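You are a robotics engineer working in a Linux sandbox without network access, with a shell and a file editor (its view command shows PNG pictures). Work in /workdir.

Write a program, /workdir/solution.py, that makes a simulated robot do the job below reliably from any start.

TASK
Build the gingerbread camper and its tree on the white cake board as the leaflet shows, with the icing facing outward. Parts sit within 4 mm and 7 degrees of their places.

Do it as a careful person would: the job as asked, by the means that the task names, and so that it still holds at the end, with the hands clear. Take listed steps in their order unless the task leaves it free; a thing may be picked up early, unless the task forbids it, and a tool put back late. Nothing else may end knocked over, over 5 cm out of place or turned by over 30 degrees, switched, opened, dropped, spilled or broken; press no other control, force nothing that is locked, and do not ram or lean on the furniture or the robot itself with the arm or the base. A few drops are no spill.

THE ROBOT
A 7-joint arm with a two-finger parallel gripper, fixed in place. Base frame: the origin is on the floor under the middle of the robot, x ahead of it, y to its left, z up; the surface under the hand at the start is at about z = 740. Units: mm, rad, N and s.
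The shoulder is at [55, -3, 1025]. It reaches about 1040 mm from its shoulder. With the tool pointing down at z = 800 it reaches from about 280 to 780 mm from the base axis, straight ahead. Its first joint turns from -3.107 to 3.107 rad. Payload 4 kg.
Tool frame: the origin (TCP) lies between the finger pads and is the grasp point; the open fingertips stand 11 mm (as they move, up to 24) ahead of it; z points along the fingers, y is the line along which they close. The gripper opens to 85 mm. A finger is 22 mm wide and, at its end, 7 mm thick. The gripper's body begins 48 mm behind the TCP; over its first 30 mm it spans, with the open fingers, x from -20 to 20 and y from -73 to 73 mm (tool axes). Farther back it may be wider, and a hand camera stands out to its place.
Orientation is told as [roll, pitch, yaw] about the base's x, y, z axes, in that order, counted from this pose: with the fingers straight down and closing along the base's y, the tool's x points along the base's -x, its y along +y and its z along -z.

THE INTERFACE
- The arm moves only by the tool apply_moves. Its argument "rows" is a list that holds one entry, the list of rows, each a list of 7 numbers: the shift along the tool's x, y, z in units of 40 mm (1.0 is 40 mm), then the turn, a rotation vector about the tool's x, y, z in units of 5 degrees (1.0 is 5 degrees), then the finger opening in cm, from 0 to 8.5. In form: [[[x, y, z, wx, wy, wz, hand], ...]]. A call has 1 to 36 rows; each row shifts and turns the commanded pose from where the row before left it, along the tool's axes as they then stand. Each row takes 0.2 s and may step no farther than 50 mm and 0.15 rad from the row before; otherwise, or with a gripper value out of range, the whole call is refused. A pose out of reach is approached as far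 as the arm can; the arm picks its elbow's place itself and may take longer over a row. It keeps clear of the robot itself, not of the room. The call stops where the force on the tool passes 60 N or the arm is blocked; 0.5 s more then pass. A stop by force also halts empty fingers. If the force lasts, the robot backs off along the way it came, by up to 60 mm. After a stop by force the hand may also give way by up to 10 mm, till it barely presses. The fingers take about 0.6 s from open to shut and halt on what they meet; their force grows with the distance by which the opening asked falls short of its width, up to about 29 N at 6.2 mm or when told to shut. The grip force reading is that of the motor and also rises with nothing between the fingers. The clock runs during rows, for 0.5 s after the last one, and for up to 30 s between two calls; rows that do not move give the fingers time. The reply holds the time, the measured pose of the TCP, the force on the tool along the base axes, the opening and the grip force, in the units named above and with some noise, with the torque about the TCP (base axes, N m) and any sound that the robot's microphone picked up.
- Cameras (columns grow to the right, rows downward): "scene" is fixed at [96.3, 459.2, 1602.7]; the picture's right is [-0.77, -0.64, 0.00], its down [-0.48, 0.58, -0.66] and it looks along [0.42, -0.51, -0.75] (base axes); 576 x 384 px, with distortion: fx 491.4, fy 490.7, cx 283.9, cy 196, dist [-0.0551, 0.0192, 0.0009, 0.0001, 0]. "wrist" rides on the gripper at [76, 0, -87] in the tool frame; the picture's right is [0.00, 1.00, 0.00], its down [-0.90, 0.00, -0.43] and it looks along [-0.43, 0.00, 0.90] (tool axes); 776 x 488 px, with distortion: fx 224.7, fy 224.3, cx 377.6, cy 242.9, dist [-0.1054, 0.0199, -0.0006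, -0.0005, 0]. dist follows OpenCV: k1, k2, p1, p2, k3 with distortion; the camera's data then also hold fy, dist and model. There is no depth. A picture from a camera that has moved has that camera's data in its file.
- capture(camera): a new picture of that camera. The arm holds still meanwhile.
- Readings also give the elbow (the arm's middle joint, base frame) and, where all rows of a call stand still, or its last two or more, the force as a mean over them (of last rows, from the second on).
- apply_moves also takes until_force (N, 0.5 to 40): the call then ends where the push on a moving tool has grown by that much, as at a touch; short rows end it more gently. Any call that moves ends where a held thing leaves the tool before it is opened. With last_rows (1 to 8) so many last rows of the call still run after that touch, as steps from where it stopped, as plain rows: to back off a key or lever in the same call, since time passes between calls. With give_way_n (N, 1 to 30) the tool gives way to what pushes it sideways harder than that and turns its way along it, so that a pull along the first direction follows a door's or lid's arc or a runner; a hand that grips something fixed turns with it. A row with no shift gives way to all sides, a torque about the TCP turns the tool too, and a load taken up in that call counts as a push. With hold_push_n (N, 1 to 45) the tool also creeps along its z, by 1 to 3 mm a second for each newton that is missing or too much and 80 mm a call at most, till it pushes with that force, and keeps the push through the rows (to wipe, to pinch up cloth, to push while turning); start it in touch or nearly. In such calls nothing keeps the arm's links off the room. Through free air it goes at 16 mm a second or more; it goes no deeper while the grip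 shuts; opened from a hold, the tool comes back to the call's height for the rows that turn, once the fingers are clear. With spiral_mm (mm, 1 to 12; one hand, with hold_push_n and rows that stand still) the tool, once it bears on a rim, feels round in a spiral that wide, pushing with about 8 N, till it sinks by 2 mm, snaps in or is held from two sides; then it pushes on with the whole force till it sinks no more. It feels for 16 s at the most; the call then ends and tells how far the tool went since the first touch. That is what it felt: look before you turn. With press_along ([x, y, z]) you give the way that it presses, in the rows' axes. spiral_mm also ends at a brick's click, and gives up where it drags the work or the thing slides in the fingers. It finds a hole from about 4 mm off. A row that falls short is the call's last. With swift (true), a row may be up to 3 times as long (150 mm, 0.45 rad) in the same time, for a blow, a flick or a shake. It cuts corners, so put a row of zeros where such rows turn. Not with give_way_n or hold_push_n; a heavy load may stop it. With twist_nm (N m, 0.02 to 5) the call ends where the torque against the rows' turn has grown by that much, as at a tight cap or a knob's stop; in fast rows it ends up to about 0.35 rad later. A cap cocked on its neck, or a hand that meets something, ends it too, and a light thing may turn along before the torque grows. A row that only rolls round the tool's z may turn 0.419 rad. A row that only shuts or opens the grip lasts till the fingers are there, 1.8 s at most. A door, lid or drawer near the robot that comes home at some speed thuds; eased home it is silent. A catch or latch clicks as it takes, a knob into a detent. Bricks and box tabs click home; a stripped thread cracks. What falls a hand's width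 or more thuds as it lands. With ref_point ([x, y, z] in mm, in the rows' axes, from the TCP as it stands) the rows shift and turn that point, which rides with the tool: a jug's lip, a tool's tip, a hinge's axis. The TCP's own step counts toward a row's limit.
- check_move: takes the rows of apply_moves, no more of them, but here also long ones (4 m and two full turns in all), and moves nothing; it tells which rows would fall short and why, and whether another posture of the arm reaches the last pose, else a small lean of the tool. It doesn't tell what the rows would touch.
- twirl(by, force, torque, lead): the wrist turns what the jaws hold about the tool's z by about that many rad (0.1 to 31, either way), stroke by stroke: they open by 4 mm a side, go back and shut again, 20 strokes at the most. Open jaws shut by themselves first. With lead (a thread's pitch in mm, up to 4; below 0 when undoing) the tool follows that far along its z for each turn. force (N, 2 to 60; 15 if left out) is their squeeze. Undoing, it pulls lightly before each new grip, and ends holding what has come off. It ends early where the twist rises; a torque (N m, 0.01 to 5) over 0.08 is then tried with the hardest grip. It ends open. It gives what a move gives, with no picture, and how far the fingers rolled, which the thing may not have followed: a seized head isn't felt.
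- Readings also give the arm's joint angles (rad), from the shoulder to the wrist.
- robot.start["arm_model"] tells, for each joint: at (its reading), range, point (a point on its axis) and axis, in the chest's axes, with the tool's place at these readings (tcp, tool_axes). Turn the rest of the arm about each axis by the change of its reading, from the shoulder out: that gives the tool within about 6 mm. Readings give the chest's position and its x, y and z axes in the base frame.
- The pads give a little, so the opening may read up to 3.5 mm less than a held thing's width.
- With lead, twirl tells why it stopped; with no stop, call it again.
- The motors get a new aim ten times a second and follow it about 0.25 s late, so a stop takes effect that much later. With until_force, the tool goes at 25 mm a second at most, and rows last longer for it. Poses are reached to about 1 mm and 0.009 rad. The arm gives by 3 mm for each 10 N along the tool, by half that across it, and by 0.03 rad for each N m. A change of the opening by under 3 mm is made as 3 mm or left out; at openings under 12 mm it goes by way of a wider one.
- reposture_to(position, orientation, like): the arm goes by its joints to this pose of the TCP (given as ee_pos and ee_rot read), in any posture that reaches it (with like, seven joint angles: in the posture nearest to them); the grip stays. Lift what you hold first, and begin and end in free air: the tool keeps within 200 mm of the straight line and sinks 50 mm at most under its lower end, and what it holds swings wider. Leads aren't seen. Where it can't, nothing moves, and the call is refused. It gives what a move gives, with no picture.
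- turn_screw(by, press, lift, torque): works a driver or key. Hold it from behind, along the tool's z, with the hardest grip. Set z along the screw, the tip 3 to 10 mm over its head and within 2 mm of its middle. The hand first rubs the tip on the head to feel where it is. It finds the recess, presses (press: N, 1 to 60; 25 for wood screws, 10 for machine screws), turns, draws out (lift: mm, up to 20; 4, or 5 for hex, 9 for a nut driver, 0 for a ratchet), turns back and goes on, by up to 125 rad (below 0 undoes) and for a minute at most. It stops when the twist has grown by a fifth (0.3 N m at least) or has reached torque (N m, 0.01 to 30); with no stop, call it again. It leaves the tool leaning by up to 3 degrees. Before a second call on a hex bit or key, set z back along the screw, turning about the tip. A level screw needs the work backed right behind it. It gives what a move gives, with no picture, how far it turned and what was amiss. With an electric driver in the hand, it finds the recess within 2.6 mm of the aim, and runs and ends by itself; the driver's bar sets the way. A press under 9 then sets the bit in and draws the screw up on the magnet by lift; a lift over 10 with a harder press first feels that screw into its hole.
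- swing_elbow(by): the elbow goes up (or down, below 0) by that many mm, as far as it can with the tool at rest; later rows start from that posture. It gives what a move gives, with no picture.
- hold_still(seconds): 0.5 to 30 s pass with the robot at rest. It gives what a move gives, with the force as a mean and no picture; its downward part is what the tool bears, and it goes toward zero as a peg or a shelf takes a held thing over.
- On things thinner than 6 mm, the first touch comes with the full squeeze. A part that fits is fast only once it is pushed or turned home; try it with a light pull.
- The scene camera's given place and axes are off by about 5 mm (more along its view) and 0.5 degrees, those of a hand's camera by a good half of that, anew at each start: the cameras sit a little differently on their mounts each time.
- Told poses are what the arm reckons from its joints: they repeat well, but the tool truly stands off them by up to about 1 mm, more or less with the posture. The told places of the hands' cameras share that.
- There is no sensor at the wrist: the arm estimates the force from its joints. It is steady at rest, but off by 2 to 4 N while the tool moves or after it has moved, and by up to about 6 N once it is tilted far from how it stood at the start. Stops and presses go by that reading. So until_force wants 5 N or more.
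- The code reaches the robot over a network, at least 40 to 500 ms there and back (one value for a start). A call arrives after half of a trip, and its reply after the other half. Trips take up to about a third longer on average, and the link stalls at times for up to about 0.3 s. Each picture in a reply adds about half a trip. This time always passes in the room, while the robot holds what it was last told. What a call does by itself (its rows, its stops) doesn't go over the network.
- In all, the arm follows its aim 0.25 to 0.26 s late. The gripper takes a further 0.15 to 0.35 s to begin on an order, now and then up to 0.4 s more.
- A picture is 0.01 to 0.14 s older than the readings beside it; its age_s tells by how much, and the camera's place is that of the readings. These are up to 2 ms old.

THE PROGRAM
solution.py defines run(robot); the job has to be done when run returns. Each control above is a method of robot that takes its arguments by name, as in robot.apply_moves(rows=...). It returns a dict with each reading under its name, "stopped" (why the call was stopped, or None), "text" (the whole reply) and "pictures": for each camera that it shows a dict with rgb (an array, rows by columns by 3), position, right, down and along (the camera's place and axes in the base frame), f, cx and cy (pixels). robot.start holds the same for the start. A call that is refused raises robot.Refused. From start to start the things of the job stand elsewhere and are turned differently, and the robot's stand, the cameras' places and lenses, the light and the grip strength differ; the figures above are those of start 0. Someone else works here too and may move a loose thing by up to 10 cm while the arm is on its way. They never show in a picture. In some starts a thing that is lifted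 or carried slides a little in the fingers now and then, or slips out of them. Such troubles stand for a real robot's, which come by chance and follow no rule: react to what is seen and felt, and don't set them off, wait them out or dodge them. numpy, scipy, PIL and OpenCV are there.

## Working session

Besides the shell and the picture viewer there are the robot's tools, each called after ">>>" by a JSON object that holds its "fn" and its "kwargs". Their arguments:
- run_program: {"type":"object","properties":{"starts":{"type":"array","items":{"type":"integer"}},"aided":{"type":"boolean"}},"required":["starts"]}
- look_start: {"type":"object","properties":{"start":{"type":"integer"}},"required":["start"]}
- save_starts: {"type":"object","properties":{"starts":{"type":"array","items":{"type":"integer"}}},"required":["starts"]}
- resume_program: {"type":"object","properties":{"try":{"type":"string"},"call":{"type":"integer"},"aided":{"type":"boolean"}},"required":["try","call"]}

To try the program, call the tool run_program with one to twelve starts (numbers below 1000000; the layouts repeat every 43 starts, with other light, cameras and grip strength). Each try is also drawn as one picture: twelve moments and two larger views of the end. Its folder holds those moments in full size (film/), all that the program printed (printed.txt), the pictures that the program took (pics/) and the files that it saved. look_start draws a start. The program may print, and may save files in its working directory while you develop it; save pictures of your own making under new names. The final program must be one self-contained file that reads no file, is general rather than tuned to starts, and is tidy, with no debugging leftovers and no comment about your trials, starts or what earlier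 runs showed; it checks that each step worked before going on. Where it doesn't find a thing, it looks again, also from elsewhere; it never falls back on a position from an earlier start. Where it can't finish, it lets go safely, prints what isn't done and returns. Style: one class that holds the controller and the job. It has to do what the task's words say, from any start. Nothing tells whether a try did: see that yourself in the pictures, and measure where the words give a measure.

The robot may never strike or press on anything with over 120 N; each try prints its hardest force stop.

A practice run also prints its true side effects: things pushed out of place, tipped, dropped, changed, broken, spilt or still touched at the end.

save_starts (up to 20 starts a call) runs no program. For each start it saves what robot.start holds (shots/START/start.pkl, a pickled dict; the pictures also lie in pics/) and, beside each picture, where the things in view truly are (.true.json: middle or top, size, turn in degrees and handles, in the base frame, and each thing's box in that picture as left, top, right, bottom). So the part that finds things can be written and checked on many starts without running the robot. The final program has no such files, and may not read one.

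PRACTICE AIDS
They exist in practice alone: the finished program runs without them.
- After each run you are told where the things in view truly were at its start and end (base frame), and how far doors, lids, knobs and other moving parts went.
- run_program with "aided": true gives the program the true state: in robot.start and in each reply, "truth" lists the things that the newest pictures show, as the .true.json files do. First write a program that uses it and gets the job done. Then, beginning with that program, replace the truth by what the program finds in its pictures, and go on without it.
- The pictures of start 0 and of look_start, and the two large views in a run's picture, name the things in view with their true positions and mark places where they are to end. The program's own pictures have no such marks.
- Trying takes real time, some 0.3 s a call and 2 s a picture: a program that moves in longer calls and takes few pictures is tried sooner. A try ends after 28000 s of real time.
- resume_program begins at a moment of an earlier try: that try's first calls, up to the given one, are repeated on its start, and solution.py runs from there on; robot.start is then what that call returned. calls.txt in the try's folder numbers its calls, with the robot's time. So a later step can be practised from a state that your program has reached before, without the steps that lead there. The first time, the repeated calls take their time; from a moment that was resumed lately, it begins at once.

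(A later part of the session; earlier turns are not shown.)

```bash
cd /workdir && cat src/b_vision.py
```

```text
def make_view(picture, correction=np.eye(4)):
    """A picture with its camera's pose; the correction is the camera's true place on its mount."""
    told = np.eye(4)
    told[:3, :3] = Rotation.from_matrix(
        np.array([picture["right"], picture["down"], picture["along"]], float).T).as_matrix()
    told[:3, 3] = picture["position"]
    matrix = np.array([[picture["f"], 0, picture["cx"]],
                       [0, picture.get("fy", picture["f"]), picture["cy"]], [0, 0, 1.0]])
    image = cv2.GaussianBlur(np.asarray(picture["rgb"], np.float32), (0, 0), 0.7)
    return SimpleNamespace(told=told, camera=told @ correction, matrix=matrix, image=image,
                           lens=np.array(picture.get("dist", np.zeros(5)), float), hand=None, tool=None,
                           likeness=None)


def project(view, points, camera=None):
    """Pixels and depths of points."""
    camera = view.camera if camera is None else camera
    local = (points - camera[:3, 3]) @ camera[:3, :3]
    sideways = np.linalg.norm(local[..., :2], axis=-1)
    flat = local[..., :2] / np.maximum(local[..., 2], sideways / 3.0 + 1e-6)[..., None]
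    x, y = flat[..., 0], flat[..., 1]
    k1, k2, p1, p2, k3 = view.lens
    square = x * x + y * y
    gain = 1 + square * (k1 + square * (k2 + square * k3))
    bent = np.stack([x * gain + 2 * p1 * x * y + p2 * (square + 2 * x * x),
                     y * gain + 2 * p2 * x * y + p1 * (square + 2 * y * y)], axis=-1)
    return bent * np.diag(view.matrix)[:2] + view.matrix[:2, 2], local[..., 2]


def sample(image, pixels, border=0.0):
    pixels = np.asarray(pixels, np.float32)
    return cv2.remap(image, pixels[..., 0], pixels[..., 1], cv2.INTER_LINEAR,
                     borderMode=cv2.BORDER_CONSTANT, borderValue=(border,) * 4)


RAY_TABLES = {}


def pixel_rays(view):
    """The ray of every pixel in the camera's axes, scaled to a depth of one."""
    key = view.matrix.tobytes()
    if key not in RAY_TABLES:
        rows, columns = view.image.shape[:2]
        grid = np.stack(np.meshgrid(np.arange(columns), np.arange(rows)), axis=-1).astype(np.float32)
        flat = cv2.undistortPointsIter(grid.reshape(-1, 1, 2), view.matrix, view.lens, None, None,
                                       (cv2.TERM_CRITERIA_COUNT, 20, 0))
        RAY_TABLES[key] = np.dstack([flat.reshape(rows, columns, 2), np.ones((rows, columns), np.float32)])
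    return RAY_TABLES[key]


def render(view, bodies):
    """What the camera should see of (shape, pose) pairs: per pixel the body, face, colour and depth."""
    rays = pixel_rays(view)
    size = np.array(rays.shape[1::-1])
    depth = np.full(rays.shape[:2], 1e5, np.float32)
    label = np.zeros(rays.shape[:2], np.int32)
    table = [(-1, -1, COLOUR_INDEX["table"], 1.0)]
    for number, (shape, frame) in enumerate(bodies + ([view.hand] if view.hand else [])):
        corners = moved(frame, shape.corners)
        pixels, depths = project(view, corners)
        normals = shape.normals @ frame[:3, :3].T
        offsets = ((corners[shape.ends[:-1]] - view.camera[:3, 3]) * normals).sum(axis=1) + shape.layers
        for face in np.flatnonzero(offsets < 0):
            span = slice(shape.ends[face], shape.ends[face + 1])
            low = np.maximum(np.floor(pixels[span].min(axis=0)), 0).astype(int)
            high = np.minimum(np.ceil(pixels[span].max(axis=0)) + 1, size).astype(int)
            if (high <= low).any() or depths[span].max() < 5:
                continue
            box = np.s_[low[1]:high[1], low[0]:high[0]]
            mask = np.zeros(depth[box].shape, np.uint8)
            cv2.fillPoly(mask, [np.round((pixels[span] - low) * 16).astype(np.int32)], 1, shift=4)
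            slope = rays[box] @ (normals[face] @ view.camera[:3, :3]).astype(np.float32)
            here = np.clip(offsets[face] / np.minimum(slope, -1e-4), 1, depths[span].max())
            nearer = (mask > 0) & (here < depth[box])
            depth[box][nearer] = here[nearer]
            label[box][nearer] = len(table)
            table.append((number, face, shape.colours[face], 0.65 + 0.35 * normals[face, 2]))
    body, face, colour, shade = np.array(table).T
    return SimpleNamespace(label=label, depth=depth, body=body.astype(int), face=face.astype(int),
                           colour=colour.astype(int), paint=PALETTE[colour.astype(int)] * shade[:, None])


def visible_edges(view, drawn, number, shape, frame):
    """The edge samples of one drawn body that show, with the colour step to expect across them."""
    points = moved(frame, shape.points)
    pixels, depths = project(view, points)
    along = project(view, points + 0.3 * shape.alongs @ frame[:3, :3].T)[0] - pixels
    outwards = shape.outwards @ frame[:3, :3].T
    across = np.c_[-along[:, 1], along[:, 0]] / (np.linalg.norm(along, axis=1, keepdims=True) + 1e-9)
    across *= np.sign(((project(view, points + 0.3 * outwards)[0] - pixels) * across).sum(axis=1))[:, None]
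    size = np.array(drawn.label.shape[::-1])
    keep = (depths > 20) & (pixels > 6).all(axis=1) & (pixels < size - 7).all(axis=1)

    def look_up(layer, distance):
        spot = np.clip(np.round(pixels + distance * across), 0, size - 1).astype(int)
        return layer[spot[:, 1], spot[:, 0]]

    inside, outside = look_up(drawn.label, -1.5), look_up(drawn.label, 2.0)
    keep &= (drawn.body[inside] == number) & (drawn.face[inside] == shape.faces)
    keep &= (drawn.body[outside] == number) | (look_up(drawn.depth, 2.0) > depths - 3)
    for distance in (-3.0, 3.0):
        keep &= drawn.colour[look_up(drawn.label, distance)] != COLOUR_INDEX["hand"]
    sight = view.camera[:3, 3] - points
    behind_rim = (sight * outwards).sum(axis=1) > 0.7 * sight[:, 2]
    keep &= ~(behind_rim & (shape.layers[shape.faces] > 2))
    step = drawn.paint[inside] - drawn.paint[outside]
    keep &= np.linalg.norm(step, axis=1) > 25
    same_stuff = drawn.colour[inside] == drawn.colour[outside]
    return SimpleNamespace(points=shape.points[keep], across=across[keep], step=step[keep],
                           weight=np.where(same_stuff[keep], 0.5, 1.0))


def find_edges(view, pixels, edges, reach):
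    """Searches across each expected edge for its colour step: the offsets in pixels, and which showed."""
    offsets = np.arange(-reach - 1, reach + 1.01, 0.5)
    strength = np.linalg.norm(edges.step, axis=1)
    profile = sample(view.image, pixels[:, None] + offsets[None, :, None] * edges.across[:, None])
    fall = profile[:, :-2] - profile[:, 2:]
    match = (fall * (edges.step / strength[:, None])[:, None]).sum(axis=2)
    score = np.minimum(match, 0.3 * strength[:, None] + 0.1 * match) * (1 - 0.4 * (offsets[1:-1] / reach) ** 2)
    peak = (match[:, 1:-1] >= match[:, :-2]) & (match[:, 1:-1] > match[:, 2:])
    best = np.where(peak, score[:, 1:-1], -1e3).argmax(axis=1) + 1
    rows = np.arange(len(best))
    before, top, after = match[rows, best - 1], match[rows, best], match[rows, best + 1]
    found = peak[rows, best - 1] & (top > np.maximum(2.5, 0.04 * strength))
    return offsets[best + 1] + 0.25 * (before - after) / np.minimum(before - 2 * top + after, -1e-6), found


def fit_edges(views, arrange, fitted, spread, reaches, start=None):
    """Finds the parameters for which the model's edges meet those in the pictures.

    arrange(parameters, view) gives the camera's pose and the (shape, pose) pairs; fitted tells
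    which of them count. spread is how far each parameter is expected to lie from zero, and
    reaches are the search widths in pixels, one for each round.
    """
    spread = np.asarray(spread, float)
    values = np.zeros(len(spread)) if start is None else np.array(start, float)
    groups, drawn_at = [], None

    def pixels_of(parameters):
        arranged = {id(view): arrange(parameters, view) for view in views}
        return [project(view, moved(arranged[id(view)][1][number][1], edges.points), arranged[id(view)][0])[0]
                for view, number, edges in groups]

    for reach in reaches:
        if drawn_at is None or max(np.abs(a - b).max() for a, b in zip(drawn_at, pixels_of(values))) > 1.5:
            groups = []
            for view in views:
                view.camera, bodies = arrange(values, view)
                drawn = render(view, bodies)
                groups += [(view, number, visible_edges(view, drawn, number, *bodies[number])) for number in fitted]
            groups = [group for group in groups if len(group[2].points)]
            if not groups:
                return SimpleNamespace(values=values, share=0.0, count=0, doubt=spread)
            drawn_at = pixels_of(values)
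        pixels = pixels_of(values)
        offsets, found = map(np.concatenate, zip(*(
            find_edges(view, spots, edges, reach) for (view, _, edges), spots in zip(groups, pixels))))
        across = np.vstack([edges.across for _, _, edges in groups])
        weight = np.concatenate([edges.weight for _, _, edges in groups])
        pixels = np.vstack(pixels)
        slopes = np.stack([((np.vstack(pixels_of(values + 0.01 * unit)) - pixels) * across).sum(axis=1) / 0.01
                           for unit in np.eye(len(values))], axis=1)
        step, misfit = np.zeros(len(values)), offsets
        for scale in np.geomspace(reach, max(0.5, reach / 6), 8):
            trust = found * weight / (1 + (misfit / scale) ** 2) ** 2
            normal = slopes.T @ (slopes * trust[:, None]) + np.diag(1 / spread ** 2)
            step = np.linalg.solve(normal, slopes.T @ (trust * offsets) - values / spread ** 2)
            misfit = offsets - slopes @ step
        values = values + step
    for view in views:
        view.camera = arrange(values, view)[0]
    good = found & (np.abs(misfit) < 1.2)
    return SimpleNamespace(values=values, share=float((good * weight).sum() / weight.sum()), count=int(good.sum()),
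                           doubt=np.sqrt(np.diag(np.linalg.inv(normal))))


def likeness(view):
    """For each kind of surface, a map of how well the pixels' colours suit it, from 0 to 1."""
    def traits(rgb):
        logs = np.log(rgb + 4)
        return np.stack([logs[..., 0] - logs[..., 1], logs[..., 2] - logs[..., 1],
                         np.log(rgb.mean(axis=-1) + 4)], axis=-1)

    if view.likeness is None:
        seen = traits(view.image)
        view.likeness = np.array([1 / (1 + ((((seen - centre) / spread) ** 2).sum(axis=-1) / 7) ** 2)
                                  for centre, spread in zip(traits(PALETTE), PALETTE_SPREAD)])
    return view.likeness


def agreement(view, bodies, chosen):
    """How well the colours suit the chosen bodies where they should show, and over how many pixels."""
    drawn = render(view, bodies)
    rows, columns = np.nonzero(np.isin(drawn.body, chosen)[drawn.label])
    if not len(rows):
        return 0.0, 0
    colours = drawn.colour[drawn.label[rows, columns]]
    suits = likeness(view)[colours, rows, columns]
    counts = np.bincount(colours)
    return float(np.average(suits, weights=counts[colours] ** -0.5)), len(rows)


def landmarks(eye, bodies, frame):
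    """Points of an assembly and of the table round it that show from the eye, and their colours."""
    sight = frame[:3, 3] - eye
    camera = pose(*eye, np.degrees(np.arctan2(sight[1], sight[0])),
                  np.degrees(np.arctan2(np.hypot(*sight[:2]), sight[2])))
    focal = np.floor(np.linalg.norm(sight) / 100) * 40 + 20
    view = SimpleNamespace(camera=camera, matrix=np.array([[focal, 0, 90], [0, focal, 90], [0, 0, 1]]),
                           lens=np.zeros(5), image=np.zeros((181, 181)), hand=None)
    drawn = render(view, [(shape, frame @ seat) for shape, seat in bodies])
    rays = pixel_rays(view) @ camera[:3, :3].T
    covered = (drawn.label > 0).astype(np.uint8)
    rim = cv2.dilate(covered, np.ones((13, 13))) > cv2.dilate(covered, np.ones((5, 5)))
    depth = np.where(covered, drawn.depth, (TABLE - eye[2]) / np.minimum(rays[..., 2], -0.05))
    used = rim | (covered > 0)
    points, colours = (eye + rays * depth[..., None])[used], drawn.colour[drawn.label][used]
    chosen = []
    for colour in np.unique(colours):
        group = np.flatnonzero(colours == colour)
        chosen.extend(np.random.default_rng(0).permutation(group)[:int(min(len(group) ** 0.6, 35))])
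    return moved(np.linalg.inv(frame), points[chosen]), colours[chosen]


def sweep(view, bodies, level, centre, radius, cell=5.0):
    """The likeliest poses, with their scores, of an assembly that stands at this level near the centre."""
    margin, size = int(260 / cell), int(2 * radius / cell) + 1
    ticks = (np.arange(size + 2 * margin) - margin) * cell - radius
    grid = np.stack(np.meshgrid(ticks, ticks, indexing="ij"), axis=-1) + centre[:2]
    hidden = render(view, []).label > 0
    suits = [cv2.dilate(np.where(hidden, np.float32(0.3), layer), np.ones((2, 2))) for layer in likeness(view)]
    yaws = np.arange(0, 360, 6)
    scores = np.zeros((len(yaws), size, size), np.float32)
    pixels, maps = {}, {}
    for score, yaw in zip(scores, yaws):
        if yaw % 18 == 0:
            points, colours = landmarks(view.camera[:3, 3], bodies, pose(*centre[:2], level, yaw + 6))
        spots = np.clip(np.round(moved(pose(yaw=yaw), points)[:, :2] / cell).astype(int) + margin, 0, 2 * margin)
        heights = np.round(points[:, 2] / 7.5) * 7.5
        for colour in np.unique(colours):
            group, total = colours == colour, np.zeros((size, size), np.float32)
            for (i, j), height in zip(spots[group], heights[group]):
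                if height not in pixels:
                    pixels[height] = project(view, np.dstack([grid, np.full(grid.shape[:2], level + height)]))[0]
                if (height, colour) not in maps:
                    maps[height, colour] = sample(suits[colour], pixels[height], 0.3)
                total += maps[height, colour][i:i + size, j:j + size]
            score += np.log1p(8 * total / group.sum()) * group.mean()
    found = []
    for _ in range(4):
        k, i, j = np.unravel_index(scores.argmax(), scores.shape)
        found.append((scores[k, i, j], pose(*grid[i + margin, j + margin], level, yaws[k])))
        scores[np.arange(k - 5, k + 6) % len(yaws), max(i - 10, 0):i + 11, max(j - 10, 0):j + 11] = 0
    return found
```

```bash
cd /workdir && sed -n 1,330p src/c_job.py
```

```text
def log(*words): print(*words, file=open("log.txt", "a"))  #DBG

BOARD, LARGE, SMALL, ROOF, HAND = "cake board", "large holder", "small holder", "roof", "hand"
CLEAR_LEVEL = TABLE + 152.0
WORK_AREA = [np.array([x, y]) for x in (100.0, 600.0) for y in (-750.0, -250.0, 250.0)]
LEVEL_TOOL = np.diag([-1.0, 1.0, -1.0])

# The leaflet's steps in their order: name, shape, where it waits, where it goes, and the turns
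# about the upright that leave it as good.
STEPS = [
    ("first wheel", "wheel", (SMALL, pose(-46, -10, 8.5)), (BOARD, pose(-59, 52.5, 8.5, 180)), (0, 180)),
    ("second wheel", "wheel", (SMALL, pose(46, -10, 8.5)), (BOARD, pose(-59, -52.5, 8.5)), (0, 180)),
    ("rear wall", "end wall", (LARGE, pose(48, 75)), (BOARD, pose(-99, 0, 0, -90)), (0,)),
    ("front wall", "end wall", (LARGE, pose(-48, 75)), (BOARD, pose(25, 0, 0, 90)), (0,)),
    ("window side", "window side", (LARGE, pose(yaw=180)), (BOARD, pose(-37, 37, 0, 180)), (0,)),
    ("door side", "door side", (LARGE, pose(0, -75)), (BOARD, pose(-37, -37)), (0,)),
    (ROOF, "roof", (None, None), (BOARD, pose(-37, 0, 82)), (0,)),
    *[(f"{colour} gumdrop", f"{colour} gumdrop", (SMALL, pose(x, -55)), (ROOF, pose(*RINGS[colour], 7)),
       tuple(range(0, 360, 30))) for colour, x in (("yellow", 0), ("green", -55), ("red", 55))],
    ("forked tree", "forked tree", (SMALL, pose(-46, 45)), (BOARD, pose(93, 0)), (0, 180)),
    ("pointed tree", "pointed tree", (SMALL, pose(46, 45, -13)), (BOARD, pose(93, 0, 0, 90)), (0, 180)),
]

# For each sort of part: its width between the fingers, the fingertips' height on it, how far
# under its width the fingers are sent, and how deep it goes into its place.
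HOLDS = {"wheel": (44, -6, 1.4, 13), "wall": (7, 43, 0.95, 12), "side": (7, 59, 0.95, 12),
         "roof": (26, 9.5, 2.2, 9), "gumdrop": (16.3, 6.5, 1.0, 4),
         "forked": (7, 42, 0.95, 12), "pointed": (7, 74, 0.95, 72)}


def hand_boxes(opening):
    """Boxes (low and high corners, with y taken without its sign) that hold the hand, camera and wrist."""
    inner, tip = opening / 2, fingertip(opening)
    boxes = [((-11, inner, tip - 38), (11, inner + 8, tip)), ((-14, inner, tip - 45), (14, inner + 24, tip - 30)),
             ((-38, 0, tip - 125), (38, 45, tip - 75)), ((-47, 0, -340), (47, 47, tip - 125)),
             ((30, 0, -125), (103, 25, -70)), ((0, 0, -180), (88, 48, -130))]
    for back, part in ((45, 0.0), (55, 0.25), (65, 0.5), (75, 0.75), (85, 1.0)):
        width = (1 - part) * (inner + 34) + part * (66 + opening / 12)
        boxes.append(((-20, inner, tip - back - 10 - 15 * part), (20, width, tip - back)))
    return np.array(boxes, float)


def wrap(angle):
    return (angle + np.pi) % (2 * np.pi) - np.pi


class CamperBuilder:
    """Finds the kit, then fetches and seats its parts in the leaflet's order."""

    def __init__(self, robot):
        self.robot = robot
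        self.reply = robot.start
        self.bias, self.pose_pairs = np.zeros(3), []
        self.aim = self.tool()
        self.opening = min(85.0, float(robot.start["grip_width"]))
        self.correction = np.eye(4)
        joints = np.array(robot.start["arm_model"]["point"], float)
        self.shoulder = np.r_[joints[0, :2], joints[1, 2]] + robot.start["chest position"]
        self.arm_length = np.linalg.norm(joints[3] - joints[1]) + np.linalg.norm(joints[5] - joints[3])
        self.hand_length = np.linalg.norm(robot.start["arm_model"]["tcp"] - joints[5])
        self.things = {name: SimpleNamespace(name=name, kind=kind, shape=SHAPES[kind], host=None, seat=None)
                       for name, kind in ((BOARD, "board"), (LARGE, LARGE), (SMALL, SMALL))}
        for name, kind, (host, seat), (goal_host, goal), turns in STEPS:
            sort = next(word for word in kind.split() if word in HOLDS)
            width, grip_level, squeeze, entry = HOLDS[sort]
            self.things[name] = SimpleNamespace(
                name=name, kind=kind, sort=sort, shape=SHAPES[kind], host=host, seat=seat, goal_host=goal_host,
                goals=[goal @ pose(yaw=turn) for turn in turns], width=width, grip_level=grip_level,
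                squeeze=squeeze, entry=entry, done=False)
        self.parts = [self.things[step[0]] for step in STEPS]

    # ---- moving the arm

    def tool(self):
        result = pose(*(self.reply["ee_pos"] + self.bias))
        result[:3, :3] = Rotation.from_euler("xyz", self.reply["ee_rot"]).as_matrix() @ LEVEL_TOOL
        return result

    def stretch(self, tool):
        """How much longer than the straight arm the way from the shoulder to the wrist is."""
        return np.linalg.norm(tool[:3, 3] - self.hand_length * tool[:3, 2] - self.shoulder) - self.arm_length

    def eased(self, tool):
        """The pose, leaned outward just enough to be well within reach."""
        outward = (tool[:3, 3] - self.shoulder) * (1, 1, 0)
        lean = Rotation.from_rotvec(np.cross(outward, UP) / np.linalg.norm(outward), degrees=True).as_matrix()
        tool = tool.copy()
        for _ in range(60):
            if self.stretch(tool) < -12:
                break
            tool[:3, :3] = lean @ tool[:3, :3]
        return tool

    def polar(self, tool):
        """Radius, bearing, height, the camera side's heading from the outward way, and the lean."""
        offset = tool[:3, 3] - self.shoulder
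        bearing = np.arctan2(offset[1], offset[0])
        axis = np.cross(-UP, tool[:3, 2])
        lean = axis * np.arccos(np.clip(-tool[2, 2], -1, 1)) / (np.linalg.norm(axis) + 1e-12)
        level = Rotation.from_rotvec(-lean).as_matrix() @ tool[:3, :3]
        heading = wrap(np.arctan2(level[1, 0], level[0, 0]) - bearing)
        lean = Rotation.from_euler("z", -bearing).apply(lean)
        return np.array([np.hypot(*offset[:2]), bearing, tool[2, 3], heading, *lean[:2]])

    def from_polar(self, values):
        radius, bearing, height, heading, *lean = values
        return (pose(*self.shoulder[:2], height, np.degrees(bearing))
                @ nudge([radius, 0, 0, *np.degrees(lean), 0]) @ pose(yaw=np.degrees(heading), roll=180))

    def follow(self, path, **options):
        """Sends a path of near poses as rows; tells why it stopped early, if it did."""
        for first in range(0, len(path), 36):
            rows, travelled = [], 0.0
            for target in path[first:first + 36]:
                step = difference(self.aim, target)
                rows.append([*(step[:3] / 40).tolist(), *(step[3:] / 5).tolist(), self.opening / 10])
                travelled += np.linalg.norm(step[:3])
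                self.aim = target
            self.reply = self.robot.apply_moves(rows=[rows], **options)
            lag = difference(self.aim, self.tool())
            if "heard" in self.reply["text"]: log("   HEARD", [l for l in self.reply["text"].split("\n") if "heard" in l], self.reply["t"])  #DBG
            if self.reply["stopped"]:
                log("   stopped:", self.reply["stopped"], lag.round(1), self.reply["wrist_force"])  #DBG
                self.aim = self.tool()
                return self.reply["stopped"]
            if np.linalg.norm(lag[:3]) > 2.5: log("   lag", lag.round(1), [l for l in self.reply["text"].split("\n") if "reach" in l], self.reply["joint angles"])  #DBG
            if travelled > 40:
                self.aim = self.aim @ nudge(0.6 * lag)
        return None

    def straight(self, start, target, stride, turn=6.0):
        step = difference(start, target)
        count = max(1, int(np.ceil(max(np.linalg.norm(step[:3]) / stride, np.linalg.norm(step[3:]) / turn))))
        return [start @ nudge(step * k / count) for k in range(1, count + 1)]

    def line(self, target, stride=25.0, **options):
        return self.follow(self.straight(self.aim, target, stride), **options)

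    def settle(self, target):
        """Brings the measured pose onto the target."""
        for _ in range(3):
            error = difference(self.tool(), target)
            if np.linalg.norm(error[:3]) < 0.45 and np.linalg.norm(error[3:]) < 0.3:
                break
            wanted = self.aim @ nudge(0.8 * error)
            self.line(wanted, 4.0)
            self.aim = self.aim @ nudge(0.5 * difference(self.aim, target))

    def clear_height(self):
        """The TCP height at which the hand and what it holds pass over everything."""
        hang = fingertip(0)
        for thing in self.riders(HAND):
            hang = max(hang, -(moved(thing.seat, thing.shape.corners) @ self.aim[2, :3]).min())
        return CLEAR_LEVEL + hang

    def travel(self, target):
        """Up, round the robot above everything, and down; the wrist never turns through its stop."""
        here, there = self.polar(self.aim), self.polar(target)
        here[3] += 2 * np.pi * np.round((self.reply["joint angles"][6] - here[3]) / (2 * np.pi))
        height = self.clear_height()
        stops = [here, there]
        if np.linalg.norm(target[:2, 3] - self.aim[:2, 3]) > 12 or abs(here[3] - there[3]) > 0.1:
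            stops[1:1] = [np.r_[stop[:2], max(stop[2], height), stop[3:]] for stop in (here, there)]
            if abs(here[1] - there[1]) > 0.35 and here[0] + there[0] > 1200:
                stops.insert(2, np.r_[600, (stops[1][1:] + stops[2][1:]) / 2])
        path = [self.aim]
        for first, last in zip(stops, stops[1:]):
            span = np.abs(last - first) / (30, 30 / max(first[0], last[0]), 30, 0.12, 0.08, 0.08)
            count = int(np.ceil(max(np.linalg.norm(span[:3]), span[3] + abs(last[1] - first[1]) / 0.12, *span[4:])))
            for values in np.linspace(first, last, count + 1)[1:]:
                path += self.straight(path[-1], self.eased(self.from_polar(values)), 40.0, 8.0)
        stopped = self.follow(path[1:] or path)
        if not stopped and abs(self.reply["joint angles"][2]) > 0.9:
            self.reply = self.robot.swing_elbow(by=200)
        return stopped

    def set_fingers(self, opening):
        self.opening = opening
        self.follow([self.aim])

    def grip(self, width, squeeze):
        """Closes onto a part a little further each time, since a full squeeze would crack it."""
        wide = self.opening
        for attempt, shortfall in enumerate([0.45, *(squeeze * np.array([0.82, 0.92, 1.0, 1.05, 1.05]))]):
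            self.set_fingers(width - shortfall)
            log(f"   grip asked {width - shortfall:.2f} gap {self.reply['grip_width']} force {self.reply['finger_force']}", self.reply["wrist_force"])  #DBG
            if self.reply["finger_force"] > (1.5 if attempt > 3 else max(2.4, 1.7 * squeeze)):
                self.opening += 1.0 if shortfall > 1.6 else 0.0
                return True
            empty = attempt > 1 and self.reply["grip_width"] < width - 0.8
            self.set_fingers(wide)
            if empty:
                break
        return False

    def holding(self):
        return self.reply["finger_force"] > 0.6

    # ---- what is where

    def where(self, name, tool=None):
        if name == HAND:
            return self.tool() if tool is None else tool
        thing = self.things[name]
        if thing.host is None:
            return thing.seat
        host = self.where(thing.host, tool)
        return None if host is None else host @ thing.seat

    def riders(self, name):
        direct = [thing for thing in self.things.values() if thing.host == name]
        return direct + [rider for thing in direct for rider in self.riders(thing.name)]

    def known(self):
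        return [thing for thing in self.things.values() if self.where(thing.name) is not None]

    def clearance(self, tool, opening, spared):
        """The least gap between the hand at this pose and the kit, but for the spared things."""
        points = np.vstack([moved(self.where(thing.name), thing.shape.points[::3])
                            for thing in self.known() if thing.name not in spared])
        points = moved(np.linalg.inv(tool), points[points[:, 2] > tool[2, 3] - 12])
        points[:, 1] = np.abs(points[:, 1])
        return min(np.linalg.norm(np.maximum(np.maximum(low - points, points - high), 0), axis=1).min(initial=99)
                   for low, high in hand_boxes(opening))

    # ---- seeing

    def match_readings(self, camera):
        """Tells the camera's told place on the tool apart from the steady offset of the TCP's reading."""
        self.pose_pairs.append((shifted(self.tool(), -self.bias), camera))
        tools, cameras = np.array(self.pose_pairs).transpose(1, 0, 2, 3)
        terms = np.vstack([np.c_[tool[:3, :3], np.eye(3)] for tool in tools] + [np.c_[np.zeros((3, 3)), 0.3 * np.eye(3)]])
        values = np.linalg.lstsq(terms, np.r_[(cameras - tools)[:, :3, 3].ravel(), 0, 0, 0], rcond=None)[0]
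        mount, self.bias = pose(*values[:3]), values[3:]
        mount[:3, :3] = Rotation.from_matrix((np.linalg.inv(tools) @ cameras)[:, :3, :3]).mean().as_matrix()
        self.mount = mount  #DBG
        return mount

    def look(self):
        reply = self.robot.capture(camera="wrist")
        picture = reply["pictures"]["wrist"]
        self.truth = reply.get("truth")  #DBG
        view = make_view(picture, self.correction)
        view.tool = view.told @ np.linalg.inv(self.match_readings(view.told))
        view.hand = (make_shape(hand_faces(self.reply["grip_width"])), view.tool)
        self.dump(view, picture)  #DBG
        return view

    def dump(self, view, picture):  #DBG
        import pickle, sys  #DBG
        self.count = getattr(self, "count", 0) + 1  #DBG
        state = {n: (t.host, t.seat) for n, t in self.things.items()}  #DBG
        view.number = self.count  #DBG
        picture = {**picture, "rgb": cv2.imencode(".png", picture["rgb"])[1]}  #DBG
        pickle.dump(dict(picture=picture, reply={k: v for k, v in self.reply.items() if k != "pictures"}, truth=self.truth, state=state, correction=self.correction, tool=view.tool, bias=self.bias, by=sys._getframe(2).f_code.co_name), open(f"v{self.count:03d}.pkl", "wb"))  #DBG

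    def refit(self, views, name, freedom, spread, reaches, alone=False, pivot=None):
        """Fits a thing, with what rides on it, along some of the pivot's six freedoms; nothing is changed."""
        known = self.known()
        group = [name] + [rider.name for rider in self.riders(name)]
        chosen = [k for k, thing in enumerate(known) if thing.name in (group[:1] if alone else group)]
        start = self.things[name].seat
        pivot = start if pivot is None else pivot
        offset = np.linalg.inv(pivot) @ start

        def seat_for(values):
            step = np.zeros(6)
            step[freedom] = values
            return pivot @ nudge(step) @ offset

        def arrange(values, view):
            self.things[name].seat = seat_for(values)
            bodies = [(thing.shape, self.where(thing.name, view.tool)) for thing in known]
            self.things[name].seat = start
            return view.camera, bodies

        fit = fit_edges(views, arrange, chosen, spread, reaches)
        fit.seat = seat_for(fit.values)
        fit.colour, fit.area = agreement(views[-1], arrange(fit.values, views[-1])[1], chosen)
        log(f"   v{getattr(views[-1], 'number', 0)} fit {name}: {fit.values.round(2)} +-{fit.doubt.round(2)} share {fit.share:.2f} n {fit.count} colour {fit.colour:.2f} area {fit.area}")  #DBG
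        return fit

    def search(self, view, name, centres, radius):
        """The best pose for a thing on the table around these centres, and how well it fits."""
        level = TABLE if name == ROOF else TABLE + BASE_HEIGHT
        thing = self.things[name]
        bodies = [(thing.shape, np.eye(4))] + [(rider.shape, rider.seat) for rider in self.things.values()
                                               if rider.host == name]
        found = [item for centre in centres for item in sweep(view, bodies, level, centre, radius)]
        best, best_merit = None, 0.0
        for _, guess in sorted(found, key=lambda item: -item[0])[:8]:
            def arrange(values, view, guess=guess):
                frame = guess @ pose(values[0], values[1], 0, values[2])
                return view.camera, [(shape, frame @ seat) for shape, seat in bodies]

            fit = fit_edges([view], arrange, range(len(bodies)), [20, 20, 10], [8, 5, 3, 2] if view.hand else [5, 3, 2])
            arranged = arrange(fit.values, view)[1]
            merit = fit.share * agreement(view, arranged, range(len(bodies)))[0] * min(1.0, fit.count / 150)
            if merit > best_merit:
                best, best_merit = arranged[0][1], merit
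        log(f"   search {name}: {None if best is None else difference(np.eye(4), best).round(1)} merit {best_merit:.2f}")  #DBG
        return best, best_merit

    def view_pose(self, spot, height, heading):
        """A tool pose that has the camera this high over the table, nearly above the spot."""
        bearing = np.arctan2(*(spot[:2] - self.shoulder[:2])[::-1])
        tool = pose(*spot[:2], TABLE + height, np.degrees(bearing) + heading, roll=180) @ pose(-60, 0, 87)
        for _ in range(3):
            leaned = self.eased(tool)
            camera = moved(leaned, [60, 0, -87])
            tool[:2, 3] += 0.5 * (spot[:2] - camera[:2]) * (np.linalg.norm(tool[:2, 3] - self.shoulder[:2]) < 740)
        return self.eased(tool)

    def find(self, name, hint=None):
        """Finds a thing that stands on the table: near the hint, by the scene camera, then all over."""
        def spots():
            if hint is not None:
                yield hint[:2], 300, 90
            guess, merit = self.search(make_view(self.robot.capture(camera="scene")["pictures"]["scene"]),
                                       name, WORK_AREA, 260)
            if merit > 0.2:
                yield guess[:2, 3], 300, -90
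                yield guess[:2, 3], 380, 90
            for bearing in np.radians([-45, -75, -15, 15, -100]):
                yield self.shoulder[:2] + 560 * np.array([np.cos(bearing), np.sin(bearing)]), 420, 90

        self.things[name].seat = None
        for spot, height, heading in spots():
            for _ in range(2):
```

```bash
cd /workdir && sed -n 330,800p src/c_job.py
```

```text
            for _ in range(2):
                self.travel(self.view_pose(spot, height, heading))
                guess, merit = self.search(self.look(), name, [spot], 0.7 * height)
                if merit < 0.3:
                    break
                if merit > 0.42 and np.linalg.norm(guess[:2, 3] - spot) < 110:
                    self.things[name].host, self.things[name].seat = None, guess
                    return
                spot, height = guess[:2, 3], 300
        raise RuntimeError(f"the {name} was not found")

    def track(self, view, name):
        """Updates where a thing stands from a picture; false if it does not show near its known place."""
        fit = self.refit([view], name, [0, 1, 5], [10, 10, 5], [8, 5, 3, 2])
        if fit.share < 0.5 or fit.colour < 0.4 or fit.count < 30:
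            return False
        if fit.doubt.max() > 0.35:
            if np.abs(fit.values).max() > 3:
                return False
            fit = self.refit([view], name, [0, 1, 5], [0.5, 0.5, 0.2], [3, 2])
        self.things[name].seat = fit.seat
        return True

    def support_under(self, origin, ray, height):
        """Where a ray passes this high over the first top under it, and the thing with that top."""
        for name, top, half in ((ROOF, 7, (73, 50)), (SMALL, 0, (90, 75)), (LARGE, 0, (95, 100)), (BOARD, 0, (140, 85))):
            frame = self.where(name)
            point = origin + ray * (frame[2, 3] + top + height - origin[2]) / ray[2]
            if (np.abs(moved(np.linalg.inv(frame), point)[:2]) < half).all():
                return point, name
        return origin + ray * (TABLE + height - origin[2]) / ray[2], None

    def spot_gumdrop(self, view, part):
        """Looks for a gumdrop among the blobs of its colour; true if it was found."""
        suits = likeness(view)[COLOUR_INDEX[part.kind.split()[0]]]
        _, _, stats, centres = cv2.connectedComponentsWithStats((suits > 0.5).astype(np.uint8))
        eye, best = view.camera[:3, 3], (0.4, part.host, part.seat)
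        for area, (column, row) in zip(stats[1:, cv2.CC_STAT_AREA], centres[1:].round().astype(int)):
            ray = view.camera[:3, :3] @ pixel_rays(view)[row, column]
            if area < 20 or ray[2] > -0.3:
                continue
            point, host = self.support_under(eye, ray, 10)
            if not 0.3 < area / (17 * view.matrix[0, 0] / ((point - eye) @ view.camera[:3, 2])) ** 2 < 2:
                continue
            part.host, part.seat = host, pose(*(point - 10 * UP))
            if host:
                part.seat = np.linalg.inv(self.where(host)) @ part.seat
            fit = self.refit([view], part.name, [0, 1], [4, 4], [4, 3, 2])
            if fit.colour * (0.5 + 0.5 * fit.share) > best[0]:
                best = fit.colour * (0.5 + 0.5 * fit.share), host, fit.seat
        _, part.host, part.seat = best
        return best[0] > 0.4

    def sight(self, view, part):
        """Updates a part and what it stands on from a picture; false if it is not near its known place."""
        ground = self.ground_of(part.name)
        if part.sort == "gumdrop":
            if ground != part.name and not self.track(view, ground):
                return False
            fit = self.refit([view], part.name, [0, 1], [3, 3], [6, 4, 3, 2])
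            if fit.colour > 0.6:
                part.seat = fit.seat
            return fit.colour > 0.6
        if not self.track(view, ground):
            return False
        if part.sort == "roof":
            return ground == ROOF or self.track(view, ROOF)
        return self.refit([view], part.name, [0, 1], [1, 1], [3, 2]).colour > 0.45

    def locate(self, part):
        """Looks for a part that is not where it was."""
        last = self.where(part.name)[:2, 3]
        ground = self.ground_of(part.name)
        for height, heading in ((280, 90), (280, -60), (400, 0)):
            self.travel(self.view_pose(last, height, heading))
            view = self.look()
            if part.sort == "gumdrop" and ground == part.name:
                pass
            elif not self.track(view, ground):
                self.find(ground, self.where(ground)[:2, 3])
                return
            if self.sight(view, part) or part.sort == "gumdrop" and self.spot_gumdrop(view, part):
                return
        raise RuntimeError(f"the {part.name} was not found")

    def calibrate(self):
        """Finds the wrist camera's true place on its mount from views of the board at several turns."""
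        board = self.things[BOARD]
        views = []
        for along, height, heading in ((0, 270, 135), (-50, 240, 60), (40, 240, -10), (-40, 240, -75), (20, 260, -140)):
            self.travel(self.view_pose(moved(board.seat, [along, 0, 0]), height, heading))
            views.append(self.look())

        def arrange(values, view):
            return view.told @ nudge(values[:6]), [(board.shape, board.seat @ pose(*values[6:8], 0, values[8]))]

        fit = fit_edges(views, arrange, [0], [4, 4, 5, 0.5, 0.5, 0.5, 15, 15, 5], [16, 12, 8, 5, 3, 2, 2])
        log("calibration", fit.values.round(2), fit.doubt.round(2), fit.share)  #DBG
        if fit.share < 0.9:
            return False
        self.correction, board.seat = nudge(fit.values[:6]), arrange(fit.values, views[0])[1][0][1]
        return True

    # ---- the job

    def width_of(self, part, grasp):
        return part.width + (8 if part.kind == "roof" and abs(grasp[0, 1]) > 0.5 else 0)

    def grasp_pose(self, part, heading, pitch):
        """The tool's pose on a part, with the camera's side raised by the pitch."""
        dip = 11 * np.sin(np.radians(pitch))
        tips = pose(yaw=heading) @ pose(dip * (part.kind == "roof"), 0, part.grip_level + dip)
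        return tips @ pose(pitch=-pitch, roll=180) @ pose(z=-fingertip(part.width))

    def awkwardness(self, part, tool, rise):
        """A cost for working on the part with the tool at this pose and up to rise above it."""
        stretch = max(self.stretch(tool), self.stretch(shifted(tool, rise * UP)))
        gap = self.clearance(tool, part.width + 14, [part.name])
        turn = abs(self.polar(tool)[3])
        cramp = max(0, -400 - self.stretch(tool))
        return (cramp * 0.3 + max(0, cramp - 50) * 5 + max(0, stretch + 16) * 0.5 + max(0, stretch + 5) * 20 + max(0, 6 - gap) * 3 + 30 * (gap < 1)
                + 0.2 * turn + 40 * max(0, turn - 2.5))

    def plan(self, part, goals):
        """The cheapest way to take the part to one of the goals: cost, grasp, sideways lean and goal."""
        start = self.where(part.name)
        headings = {"roof": (0, 180, 90, 270), "wheel": (90, 270), "gumdrop": range(0, 360, 30)}.get(part.sort, (0, 180))
        pitches = (0, 10, 20, 30, 38, 46, 54) if part.kind == "roof" else (0, 10, 20, 30) if len(headings) == 2 else (0,)
        options = []
        for heading in headings:
            for pitch in pitches:
                grasp = self.grasp_pose(part, heading, pitch)
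                taking = min((self.awkwardness(part, start @ grasp @ pose(roll=lean), 18) + 1.5 * abs(lean), lean)
                             for lean in (0, -1.5, 1.5))
                putting = min((self.awkwardness(part, goal @ grasp, 25), k) for k, goal in enumerate(goals))
                cost = taking[0] + putting[0] + pitch / 8 + (part.kind == "roof" and heading % 180 != 0)
                options.append((cost, grasp, taking[1], putting[1], heading, pitch))
        best = min(options, key=lambda option: option[0])
        log(f"   plan {part.name}: cost {best[0]:.1f} heading {best[4]} pitch {best[5]} lean {best[2]} goal {best[3]} stretch {self.stretch(start @ best[1]):.0f} {self.stretch(goals[best[3]] @ best[1]):.0f}")  #DBG
        return best[:4]

    def ground_of(self, name):
        """The thing on the table that carries this one."""
        while self.things[name].host is not None:
            name = self.things[name].host
        return name

    def rise_of(self, part):
        """How far the hand rises from its grasp until the fingertips are well over the part."""
        return part.shape.corners[:, 2].max() - part.grip_level + 22

    def pick(self, part, grasp, lean):
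        """Takes a part and lifts it a little; false if it had moved or did not come along."""
        width = self.width_of(part, grasp)
        self.opening = width + 14
        planned = self.where(part.name)
        hover = self.eased(shifted(planned @ grasp, self.rise_of(part) * UP))
        self.travel(hover)
        if not self.sight(self.look(), part):
            self.locate(part)
            return False
        if np.abs(difference(planned, self.where(part.name))).max() > 2.5:
            return False
        target = self.where(part.name) @ grasp @ pose(roll=lean)
        if self.line(shifted(target, 18 * UP), 6.0, until_force=10) or self.line(target, 4.0, until_force=10):
            self.line(hover, 8.0)
            return False
        self.settle(target)
        fit = self.refit([self.look()], part.name, [0, 1], [2, 2], [5, 3, 2])
        aside = (np.linalg.inv(grasp[:3, :3]) @ np.r_[fit.values, 0])[1]
        if fit.colour < 0.4 or abs(aside) > 2.5:
            self.line(hover, 8.0)
            return False
        if abs(aside) > 0.8:
            self.settle(target @ pose(y=aside))
        if not self.grip(width, part.squeeze):
            self.line(hover, 8.0)
            return False
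        log("   closed", self.reply["grip_width"], self.reply["finger_force"], self.reply["wrist_force"], difference(target, self.tool()).round(2))  #DBG
        source, miss = (part.host, part.seat), difference(self.tool(), target)
        part.host, part.seat = HAND, nudge(miss * (1, 0, 1, 0, 0, 0)) @ np.linalg.inv(grasp)
        self.measure_held(self.look(), part)
        self.line(shifted(self.aim, 18 * UP), 3.0)
        log("   lifted", self.reply["grip_width"], self.reply["finger_force"], self.reply["wrist_force"])  #DBG
        self.measure_held(self.look(), part)
        if not self.holding():
            log("   LOST at lift")  #DBG
            part.host, part.seat = source
            self.set_fingers(width + 14)
            self.line(shifted(hover, 18 * UP), 8.0)
        return part.host == HAND

    def measure_held(self, view, part):
        """Updates how a part lies in the fingers."""
        if part.sort == "roof":
            fit = self.refit([view], part.name, [0, 1, 2, 4, 5], [3, 0.5, 3, 4, 0.5], [8, 5, 3, 2], pivot=pose(z=15))
            if fit.share > 0.6:
                part.seat = fit.seat
        else:
            self.refit([view], part.name, [0, 1, 2, 4], [3, 0.5, 3, 4], [6, 4, 3, 2], pivot=pose(z=15))

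    def place(self, part, host, goal):
        ground = self.ground_of(host)
        outward = pose(y=-2.5 * (part.sort == "side"))
        for rise in (90 if part.sort == "side" else part.entry + 25, part.entry + 4):
            self.travel(shifted(self.where(host) @ goal @ outward @ np.linalg.inv(part.seat), rise * UP))
            view = self.look()
            if not self.holding():
                log("   LOST on the way")  #DBG
                for heading in (90, -60):  #DBG
                    self.travel(self.view_pose(self.where(BOARD)[:2, 3], 400, heading)); self.look()  #DBG
                raise RuntimeError(f"the {part.name} slipped out")
            if not self.track(view, ground):
                self.find(ground, self.where(ground)[:2, 3])
                return False
            if host != ground:
                self.track(view, host)
            self.measure_held(view, part)
        target = self.where(host) @ goal @ np.linalg.inv(part.seat)
        self.line(shifted(target, (part.entry + 3) * UP), 2.0)
        self.settle(shifted(target, (part.entry + 3) * UP))
        self.line(target, 1.5, until_force=12)
        self.settle(target)
        self.measure_held(self.look(), part)
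        log("   seated", (self.tool()[:3, 3] - target[:3, 3]).round(2), self.reply["wrist_force"], self.reply["grip_width"], self.reply["finger_force"])  #DBG
        self.set_fingers(self.reply["grip_width"] + 14)
        part.host, part.seat = host, goal
        self.line(self.eased(shifted(target, self.rise_of(part) * UP)), 8.0)
        self.refit([self.look()], part.name, [0, 1, 2, 3, 4, 5], [3, 3, 3, 3, 3, 3], [6, 4, 3, 2])
        return True

    def install(self, part):
        for _ in range(8):
            if part.host != HAND:
                host, goals = part.goal_host, part.goals
                cost, grasp, lean, choice = self.plan(part, [self.where(host) @ goal for goal in goals])
                if part.kind == "roof" and cost > 5 and part.host is None:
                    host, goals = LARGE, [pose(yaw=turn) for turn in range(0, 360, 20)]
                    cost, grasp, lean, choice = self.plan(part, [self.where(host) @ goal for goal in goals])
                if not self.pick(part, grasp, lean):
                    log("   PICK FAILED")  #DBG
                    continue
            if self.place(part, host, goals[choice]) and host == part.goal_host:
                part.done = True
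                return
        raise RuntimeError(f"the {part.name} could not be seated")

    def build(self):
        scene = make_view(self.robot.start["pictures"]["scene"])
        hints = {name: self.search(scene, name, WORK_AREA, 260) for name in (BOARD, LARGE, SMALL, ROOF)}
        for name, (guess, merit) in hints.items():
            self.find(name, guess[:2, 3] if merit > 0.2 else None)
            if name == BOARD:
                self.calibrate()
        for part in self.parts:
            log("STEP", part.name, self.reply["t"])  #DBG
            self.install(part)
        self.travel(self.view_pose(self.where(BOARD)[:2, 3], 330, 90))
        self.look()  #DBG


def run(robot):
    try:
        CamperBuilder(robot).build()
    except RuntimeError as trouble:
        log("GAVE UP", trouble)  #DBG
        print("Not done:", trouble)
```

```bash
cd /workdir && cat dev/judge.py; cat dev/ih.py; cat dev/tr.py; cat dev/show.py; cat dev/replay.py; cat dev/lib.py
```

```text
"""judges aided runs from the last truth of each part; also lists notable log lines"""
import sys; sys.path.insert(0,'/workdir/dev')
from ih import *
import re
GOAL={'wheel':[(-59,52.5,771,0,180),(-59,-52.5,771,0,180)],'end wall':[(-99,0,793,-90,360),(25,0,793,90,360)],'window side':[(-37,37,801,180,360)],'door side':[(-37,-37,801,0,360)],
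 'roof':[(-37,0,855,0,360)],'yellow':[(13,22,861,0,1)],'green':[(13,-22,861,0,1)],'red gum':[(-87,0,861,0,1)],'forked':[(93,0,792,0,180)],'pointed':[(93,0,809,90,180)]}
for d0 in sorted(sum([glob.glob(f'/workdir/runs/{r}') for r in sys.argv[1:]],[]),key=lambda p:int(p.split('start')[-1])):
    fs=sorted(glob.glob(d0+'/v[0-9]*.pkl')); T=[pickle.load(open(f,'rb'))['truth'] or [] for f in fs]
    B=[t for ts in T for t in ts if 'board' in t['name']]
    bad=[]; worst=0
    if B:
        b=B[-1]; F=np.linalg.inv(pose(*b['centre'][:2],0,b['yaw']))
        for key,gs in GOAL.items():
            for g in gs:
                res=None
                for ts in T[::-1]:
                    c=[t for t in ts if key in t['name'] and (len(gs)==1 or np.linalg.norm(moved(F,t['centre'])-g[:3])<40)]
                    if c: res=c[0]; break
                if res is None: bad.append(f'{key} absent'); continue
                e=np.linalg.norm(moved(F,res['centre'])-g[:3]); a=abs((res['yaw']-b['yaw']-g[3]+g[4]/2)%g[4]-g[4]/2); tl=0 if key=='wheel' else res['tilt']
                worst=max(worst,e)
                if e>3.5 or a>5 or tl>5: bad.append(f"{key} off {e:.0f} yaw {a:.0f} tilt {tl}")
    L=open(d0+'/log.txt').read().split('\n'); step=''; notes=[]; grips=[]
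    for l in L:
        if l.startswith('STEP'): step=' '.join(l.split()[1:-1])
        if re.search('HEARD|LOST|FAILED|GAVE|stopped|lag|NOTE',l): notes.append(f'     [{step}] '+l.strip()[:170])
        m=re.search(r'grip asked (\S+) gap (\S+) force (\S+)',l)
        if m: grips.append(float(m[3]))
    slid=[(n,k,e.round(1).tolist(),t['tilt']) for n,k,by,e,t,r in rows(os.path.basename(d0)) if np.linalg.norm(e)>2.8 or (t['tilt']>3 and k[-5:]!='wheel' and by!='find' and k!='roof')]
    print(os.path.basename(d0),'OK' if B and not bad else 'BAD '+'; '.join(bad),f'worst {worst:.1f} closings {len(grips)} maxF {max(grips,default=0)} views {len(fs)}')
    for n in notes[:10]: print(n)
    if slid: print('     in-hand:',slid[:6])
"""in-hand truth: deviation of the held part from where the program believes it (tool axes), per picture"""
import sys; sys.path.insert(0,'/workdir/dev')
from show import *
CEN={'wheel':0.0,'wall':31.5,'side':39.5,'roof':11.5,'gumdrop':9.75,'forked':30,'pointed':47}
KEY={'wheel':'wheel','wall':'end wall','window side':'window side','door side':'door side','roof':'roof','yellow':'yellow','green':'green','red':'red gum','forked':'forked','pointed':'pointed'}
def rows(run):
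    d0=glob.glob(f'/workdir/runs/{run}')[0]
    for f in sorted(glob.glob(d0+'/v[0-9]*.pkl')):
        d=pickle.load(open(f,'rb')); r=d['reply']
        tool=pose(*r['ee_pos']); tool[:3,:3]=Rotation.from_euler('xyz',r['ee_rot']).as_matrix()@LEVEL_TOOL
        for k,(h,s) in d['state'].items():
            if h!='hand': continue
            c=moved(tool@s,[0,0,next(v for q,v in CEN.items() if q in k)])
            key=next(v for q,v in KEY.items() if q in k)
            ts=[t for t in d['truth'] or [] if key in t['name']]
            if not ts: continue
            t=min(ts,key=lambda t:np.linalg.norm(t['centre']-c))
            yield int(f[-7:-4]),k,d['by'],(t['centre']-c)@tool[:3,:3],t,r
if __name__=='__main__':
    lim=float(sys.argv[1])
    for run in sys.argv[2:]:
        for n,k,by,e,t,r in rows(run):
            tilt=0 if 'wheel' in k else t['tilt']
            if np.linalg.norm(e)>lim or tilt>2: print(run,n,k,by,e.round(1),'tilt',t['tilt'],r['finger_force'],r['grip_width'])
import sys; sys.path.insert(0,'/workdir/dev')
from show import *
run,name,a,b=sys.argv[1],sys.argv[2],int(sys.argv[3]),int(sys.argv[4])
d0=glob.glob(f'/workdir/runs/{run}')[0]
for n in range(a,b+1):
    try: d=pickle.load(open(f'{d0}/v{n:03d}.pkl','rb'))
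    except: break
    for t in d['truth']:
        if name in t['name']: print(n,d['reply']['t'],d['by'],t['name'][:14],t['centre'],t['tilt'],t['yaw'],'tcp',d['reply']['ee_pos'],d['reply']['grip_width'],d['reply']['finger_force'])
import sys; sys.path.insert(0,'/workdir/dev')
from lib import *
def loadv(run,n):
    d=pickle.load(open(glob.glob(f'/workdir/runs/{run}*')[0]+f'/v{n:03d}.pkl','rb'))
    d['picture']['rgb']=cv2.imdecode(d['picture']['rgb'],1)
    return d
def raw(run,n,crop=(240,150,520,360),s=1.85):
    d=loadv(run,n); im=d['picture']['rgb']
    if crop: im=im[crop[1]:crop[3],crop[0]:crop[2]]
    im=cv2.resize((255*(im/255)**.7).astype(np.uint8),None,fx=s,fy=s,interpolation=cv2.INTER_CUBIC)
    cv2.putText(im,f"{n} {d['by']}",(4,16),0,.55,(255,255,0),1); return im
if __name__=='__main__':
    run=sys.argv[1]; full=sys.argv[2]=='f'
    ns=[int(a) for a in sys.argv[3:]]
    tile([raw(run,n,None,1) if full else raw(run,n) for n in ns])
import sys; sys.path.insert(0,'/workdir/dev')
from show import *
import builtins
def log(*a): pass
import lib; lib.log=log
STARTS={}; M0=pose(76.3,0,-86.6,pitch=-25.5)@pose(yaw=90)
def builder(run,n):
    """a CamperBuilder in the state of dump n, and its view"""
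    d=loadv(run,n)
    if 0 not in STARTS: STARTS[0]=pickle.load(open('/workdir/shots/0/start.pkl','rb'))
    b=CamperBuilder(SimpleNamespace(start=STARTS[0]))
    b.reply=d['reply']; b.correction=d['correction']
    for k,(h,s) in d['state'].items(): b.things[k].host,b.things[k].seat=h,s
    v=make_view(d['picture'],b.correction); v.tool=d.get('tool',v.told@np.linalg.inv(M0)); b.bias=d.get('bias',np.zeros(3))
    v.hand=(make_shape(hand_faces(b.reply['grip_width'])), v.tool); v.number=n
    return b,v,d
def bodies_of(b,v): return [(t.shape,b.where(t.name,v.tool)) for t in b.known()]
import sys,glob,os
sys.path.insert(0,'/workdir/dev')
import json,pickle
from PIL import Image
for f in sorted(glob.glob('/workdir/src/[a-z]_*.py')): exec(compile(open(f).read(),f,'exec'))
from geo import load
from truth import truth
def overlay(view,bodies,fitted=None,s=2,crop=None):
    d=render(view,bodies); im=cv2.resize((255*(view.image.clip(0,255)/255)**.7).astype(np.uint8),None,fx=s,fy=s,interpolation=cv2.INTER_CUBIC)
    h=cv2.resize((d.colour[d.label]==COLOUR_INDEX['hand']).astype(np.uint8),None,fx=s,fy=s,interpolation=cv2.INTER_NEAREST)
    im[(cv2.dilate(h,np.ones((3,3)))>h)]=(255,0,255)
    for n in (range(len(bodies)) if fitted is None else fitted):
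        e=visible_edges(view,d,n,*bodies[n])
        if not len(e.points): continue
        px=project(view,moved(bodies[n][1],e.points))[0]; off,ok=find_edges(view,px,e,3)
        for p,o,k in zip(px,off,ok):
            q=np.round((p+.5)*s-.5).astype(int); im[q[1]:q[1]+2,q[0]:q[0]+2]=(0,255,255) if k and abs(o)<1.2 else (255,0,0)
    if crop: im=im[crop[1]*s:crop[3]*s,crop[0]*s:crop[2]*s]
    return im
def tile(ims,W=1560,name='a'):
    rows=[];cur=[];w=0
    for im in ims:
        if w+im.shape[1]>W and cur: rows.append(cur);cur=[];w=0
        cur.append(im);w+=im.shape[1]
    rows.append(cur)
    H=sum(max(i.shape[0] for i in r) for r in rows); out=np.zeros((H,max(sum(i.shape[1] for i in r) for r in rows),3),np.uint8);y=0
    for r in rows:
        x=0
        for i in r: out[y:y+i.shape[0],x:x+i.shape[1]]=i;x+=i.shape[1]
        y+=max(i.shape[0] for i in r)
    Image.fromarray(out).save(f'/workdir/tmp/{name}.png')
MOUNT=pose(76,0,-87)@pose(pitch=-25.5)@pose(yaw=90)
def tposes(s):
    t=truth(s); return {k:pose(v[0],v[1],740 if k=='roof' else 762,np.degrees(v[2])) for k,v in t.items()}
def kit(P):
    L,S=P['large'],P['small']
    return [(SHAPES[n],f) for n,f in [('board',P['board']),('roof',P['roof']),('large holder',L),('door side',L@pose(0,-75)),('window side',L@pose(yaw=180)),('end wall',L@pose(48,75)),('end wall',L@pose(-48,75)),
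      ('small holder',S),('wheel',S@pose(46,-10,9)),('wheel',S@pose(-46,-10,9)),('forked tree',S@pose(-46,45)),('pointed tree',S@pose(46,45,-13)),('red gumdrop',S@pose(55,-55)),('yellow gumdrop',S@pose(0,-55)),('green gumdrop',S@pose(-55,-55))]]
```

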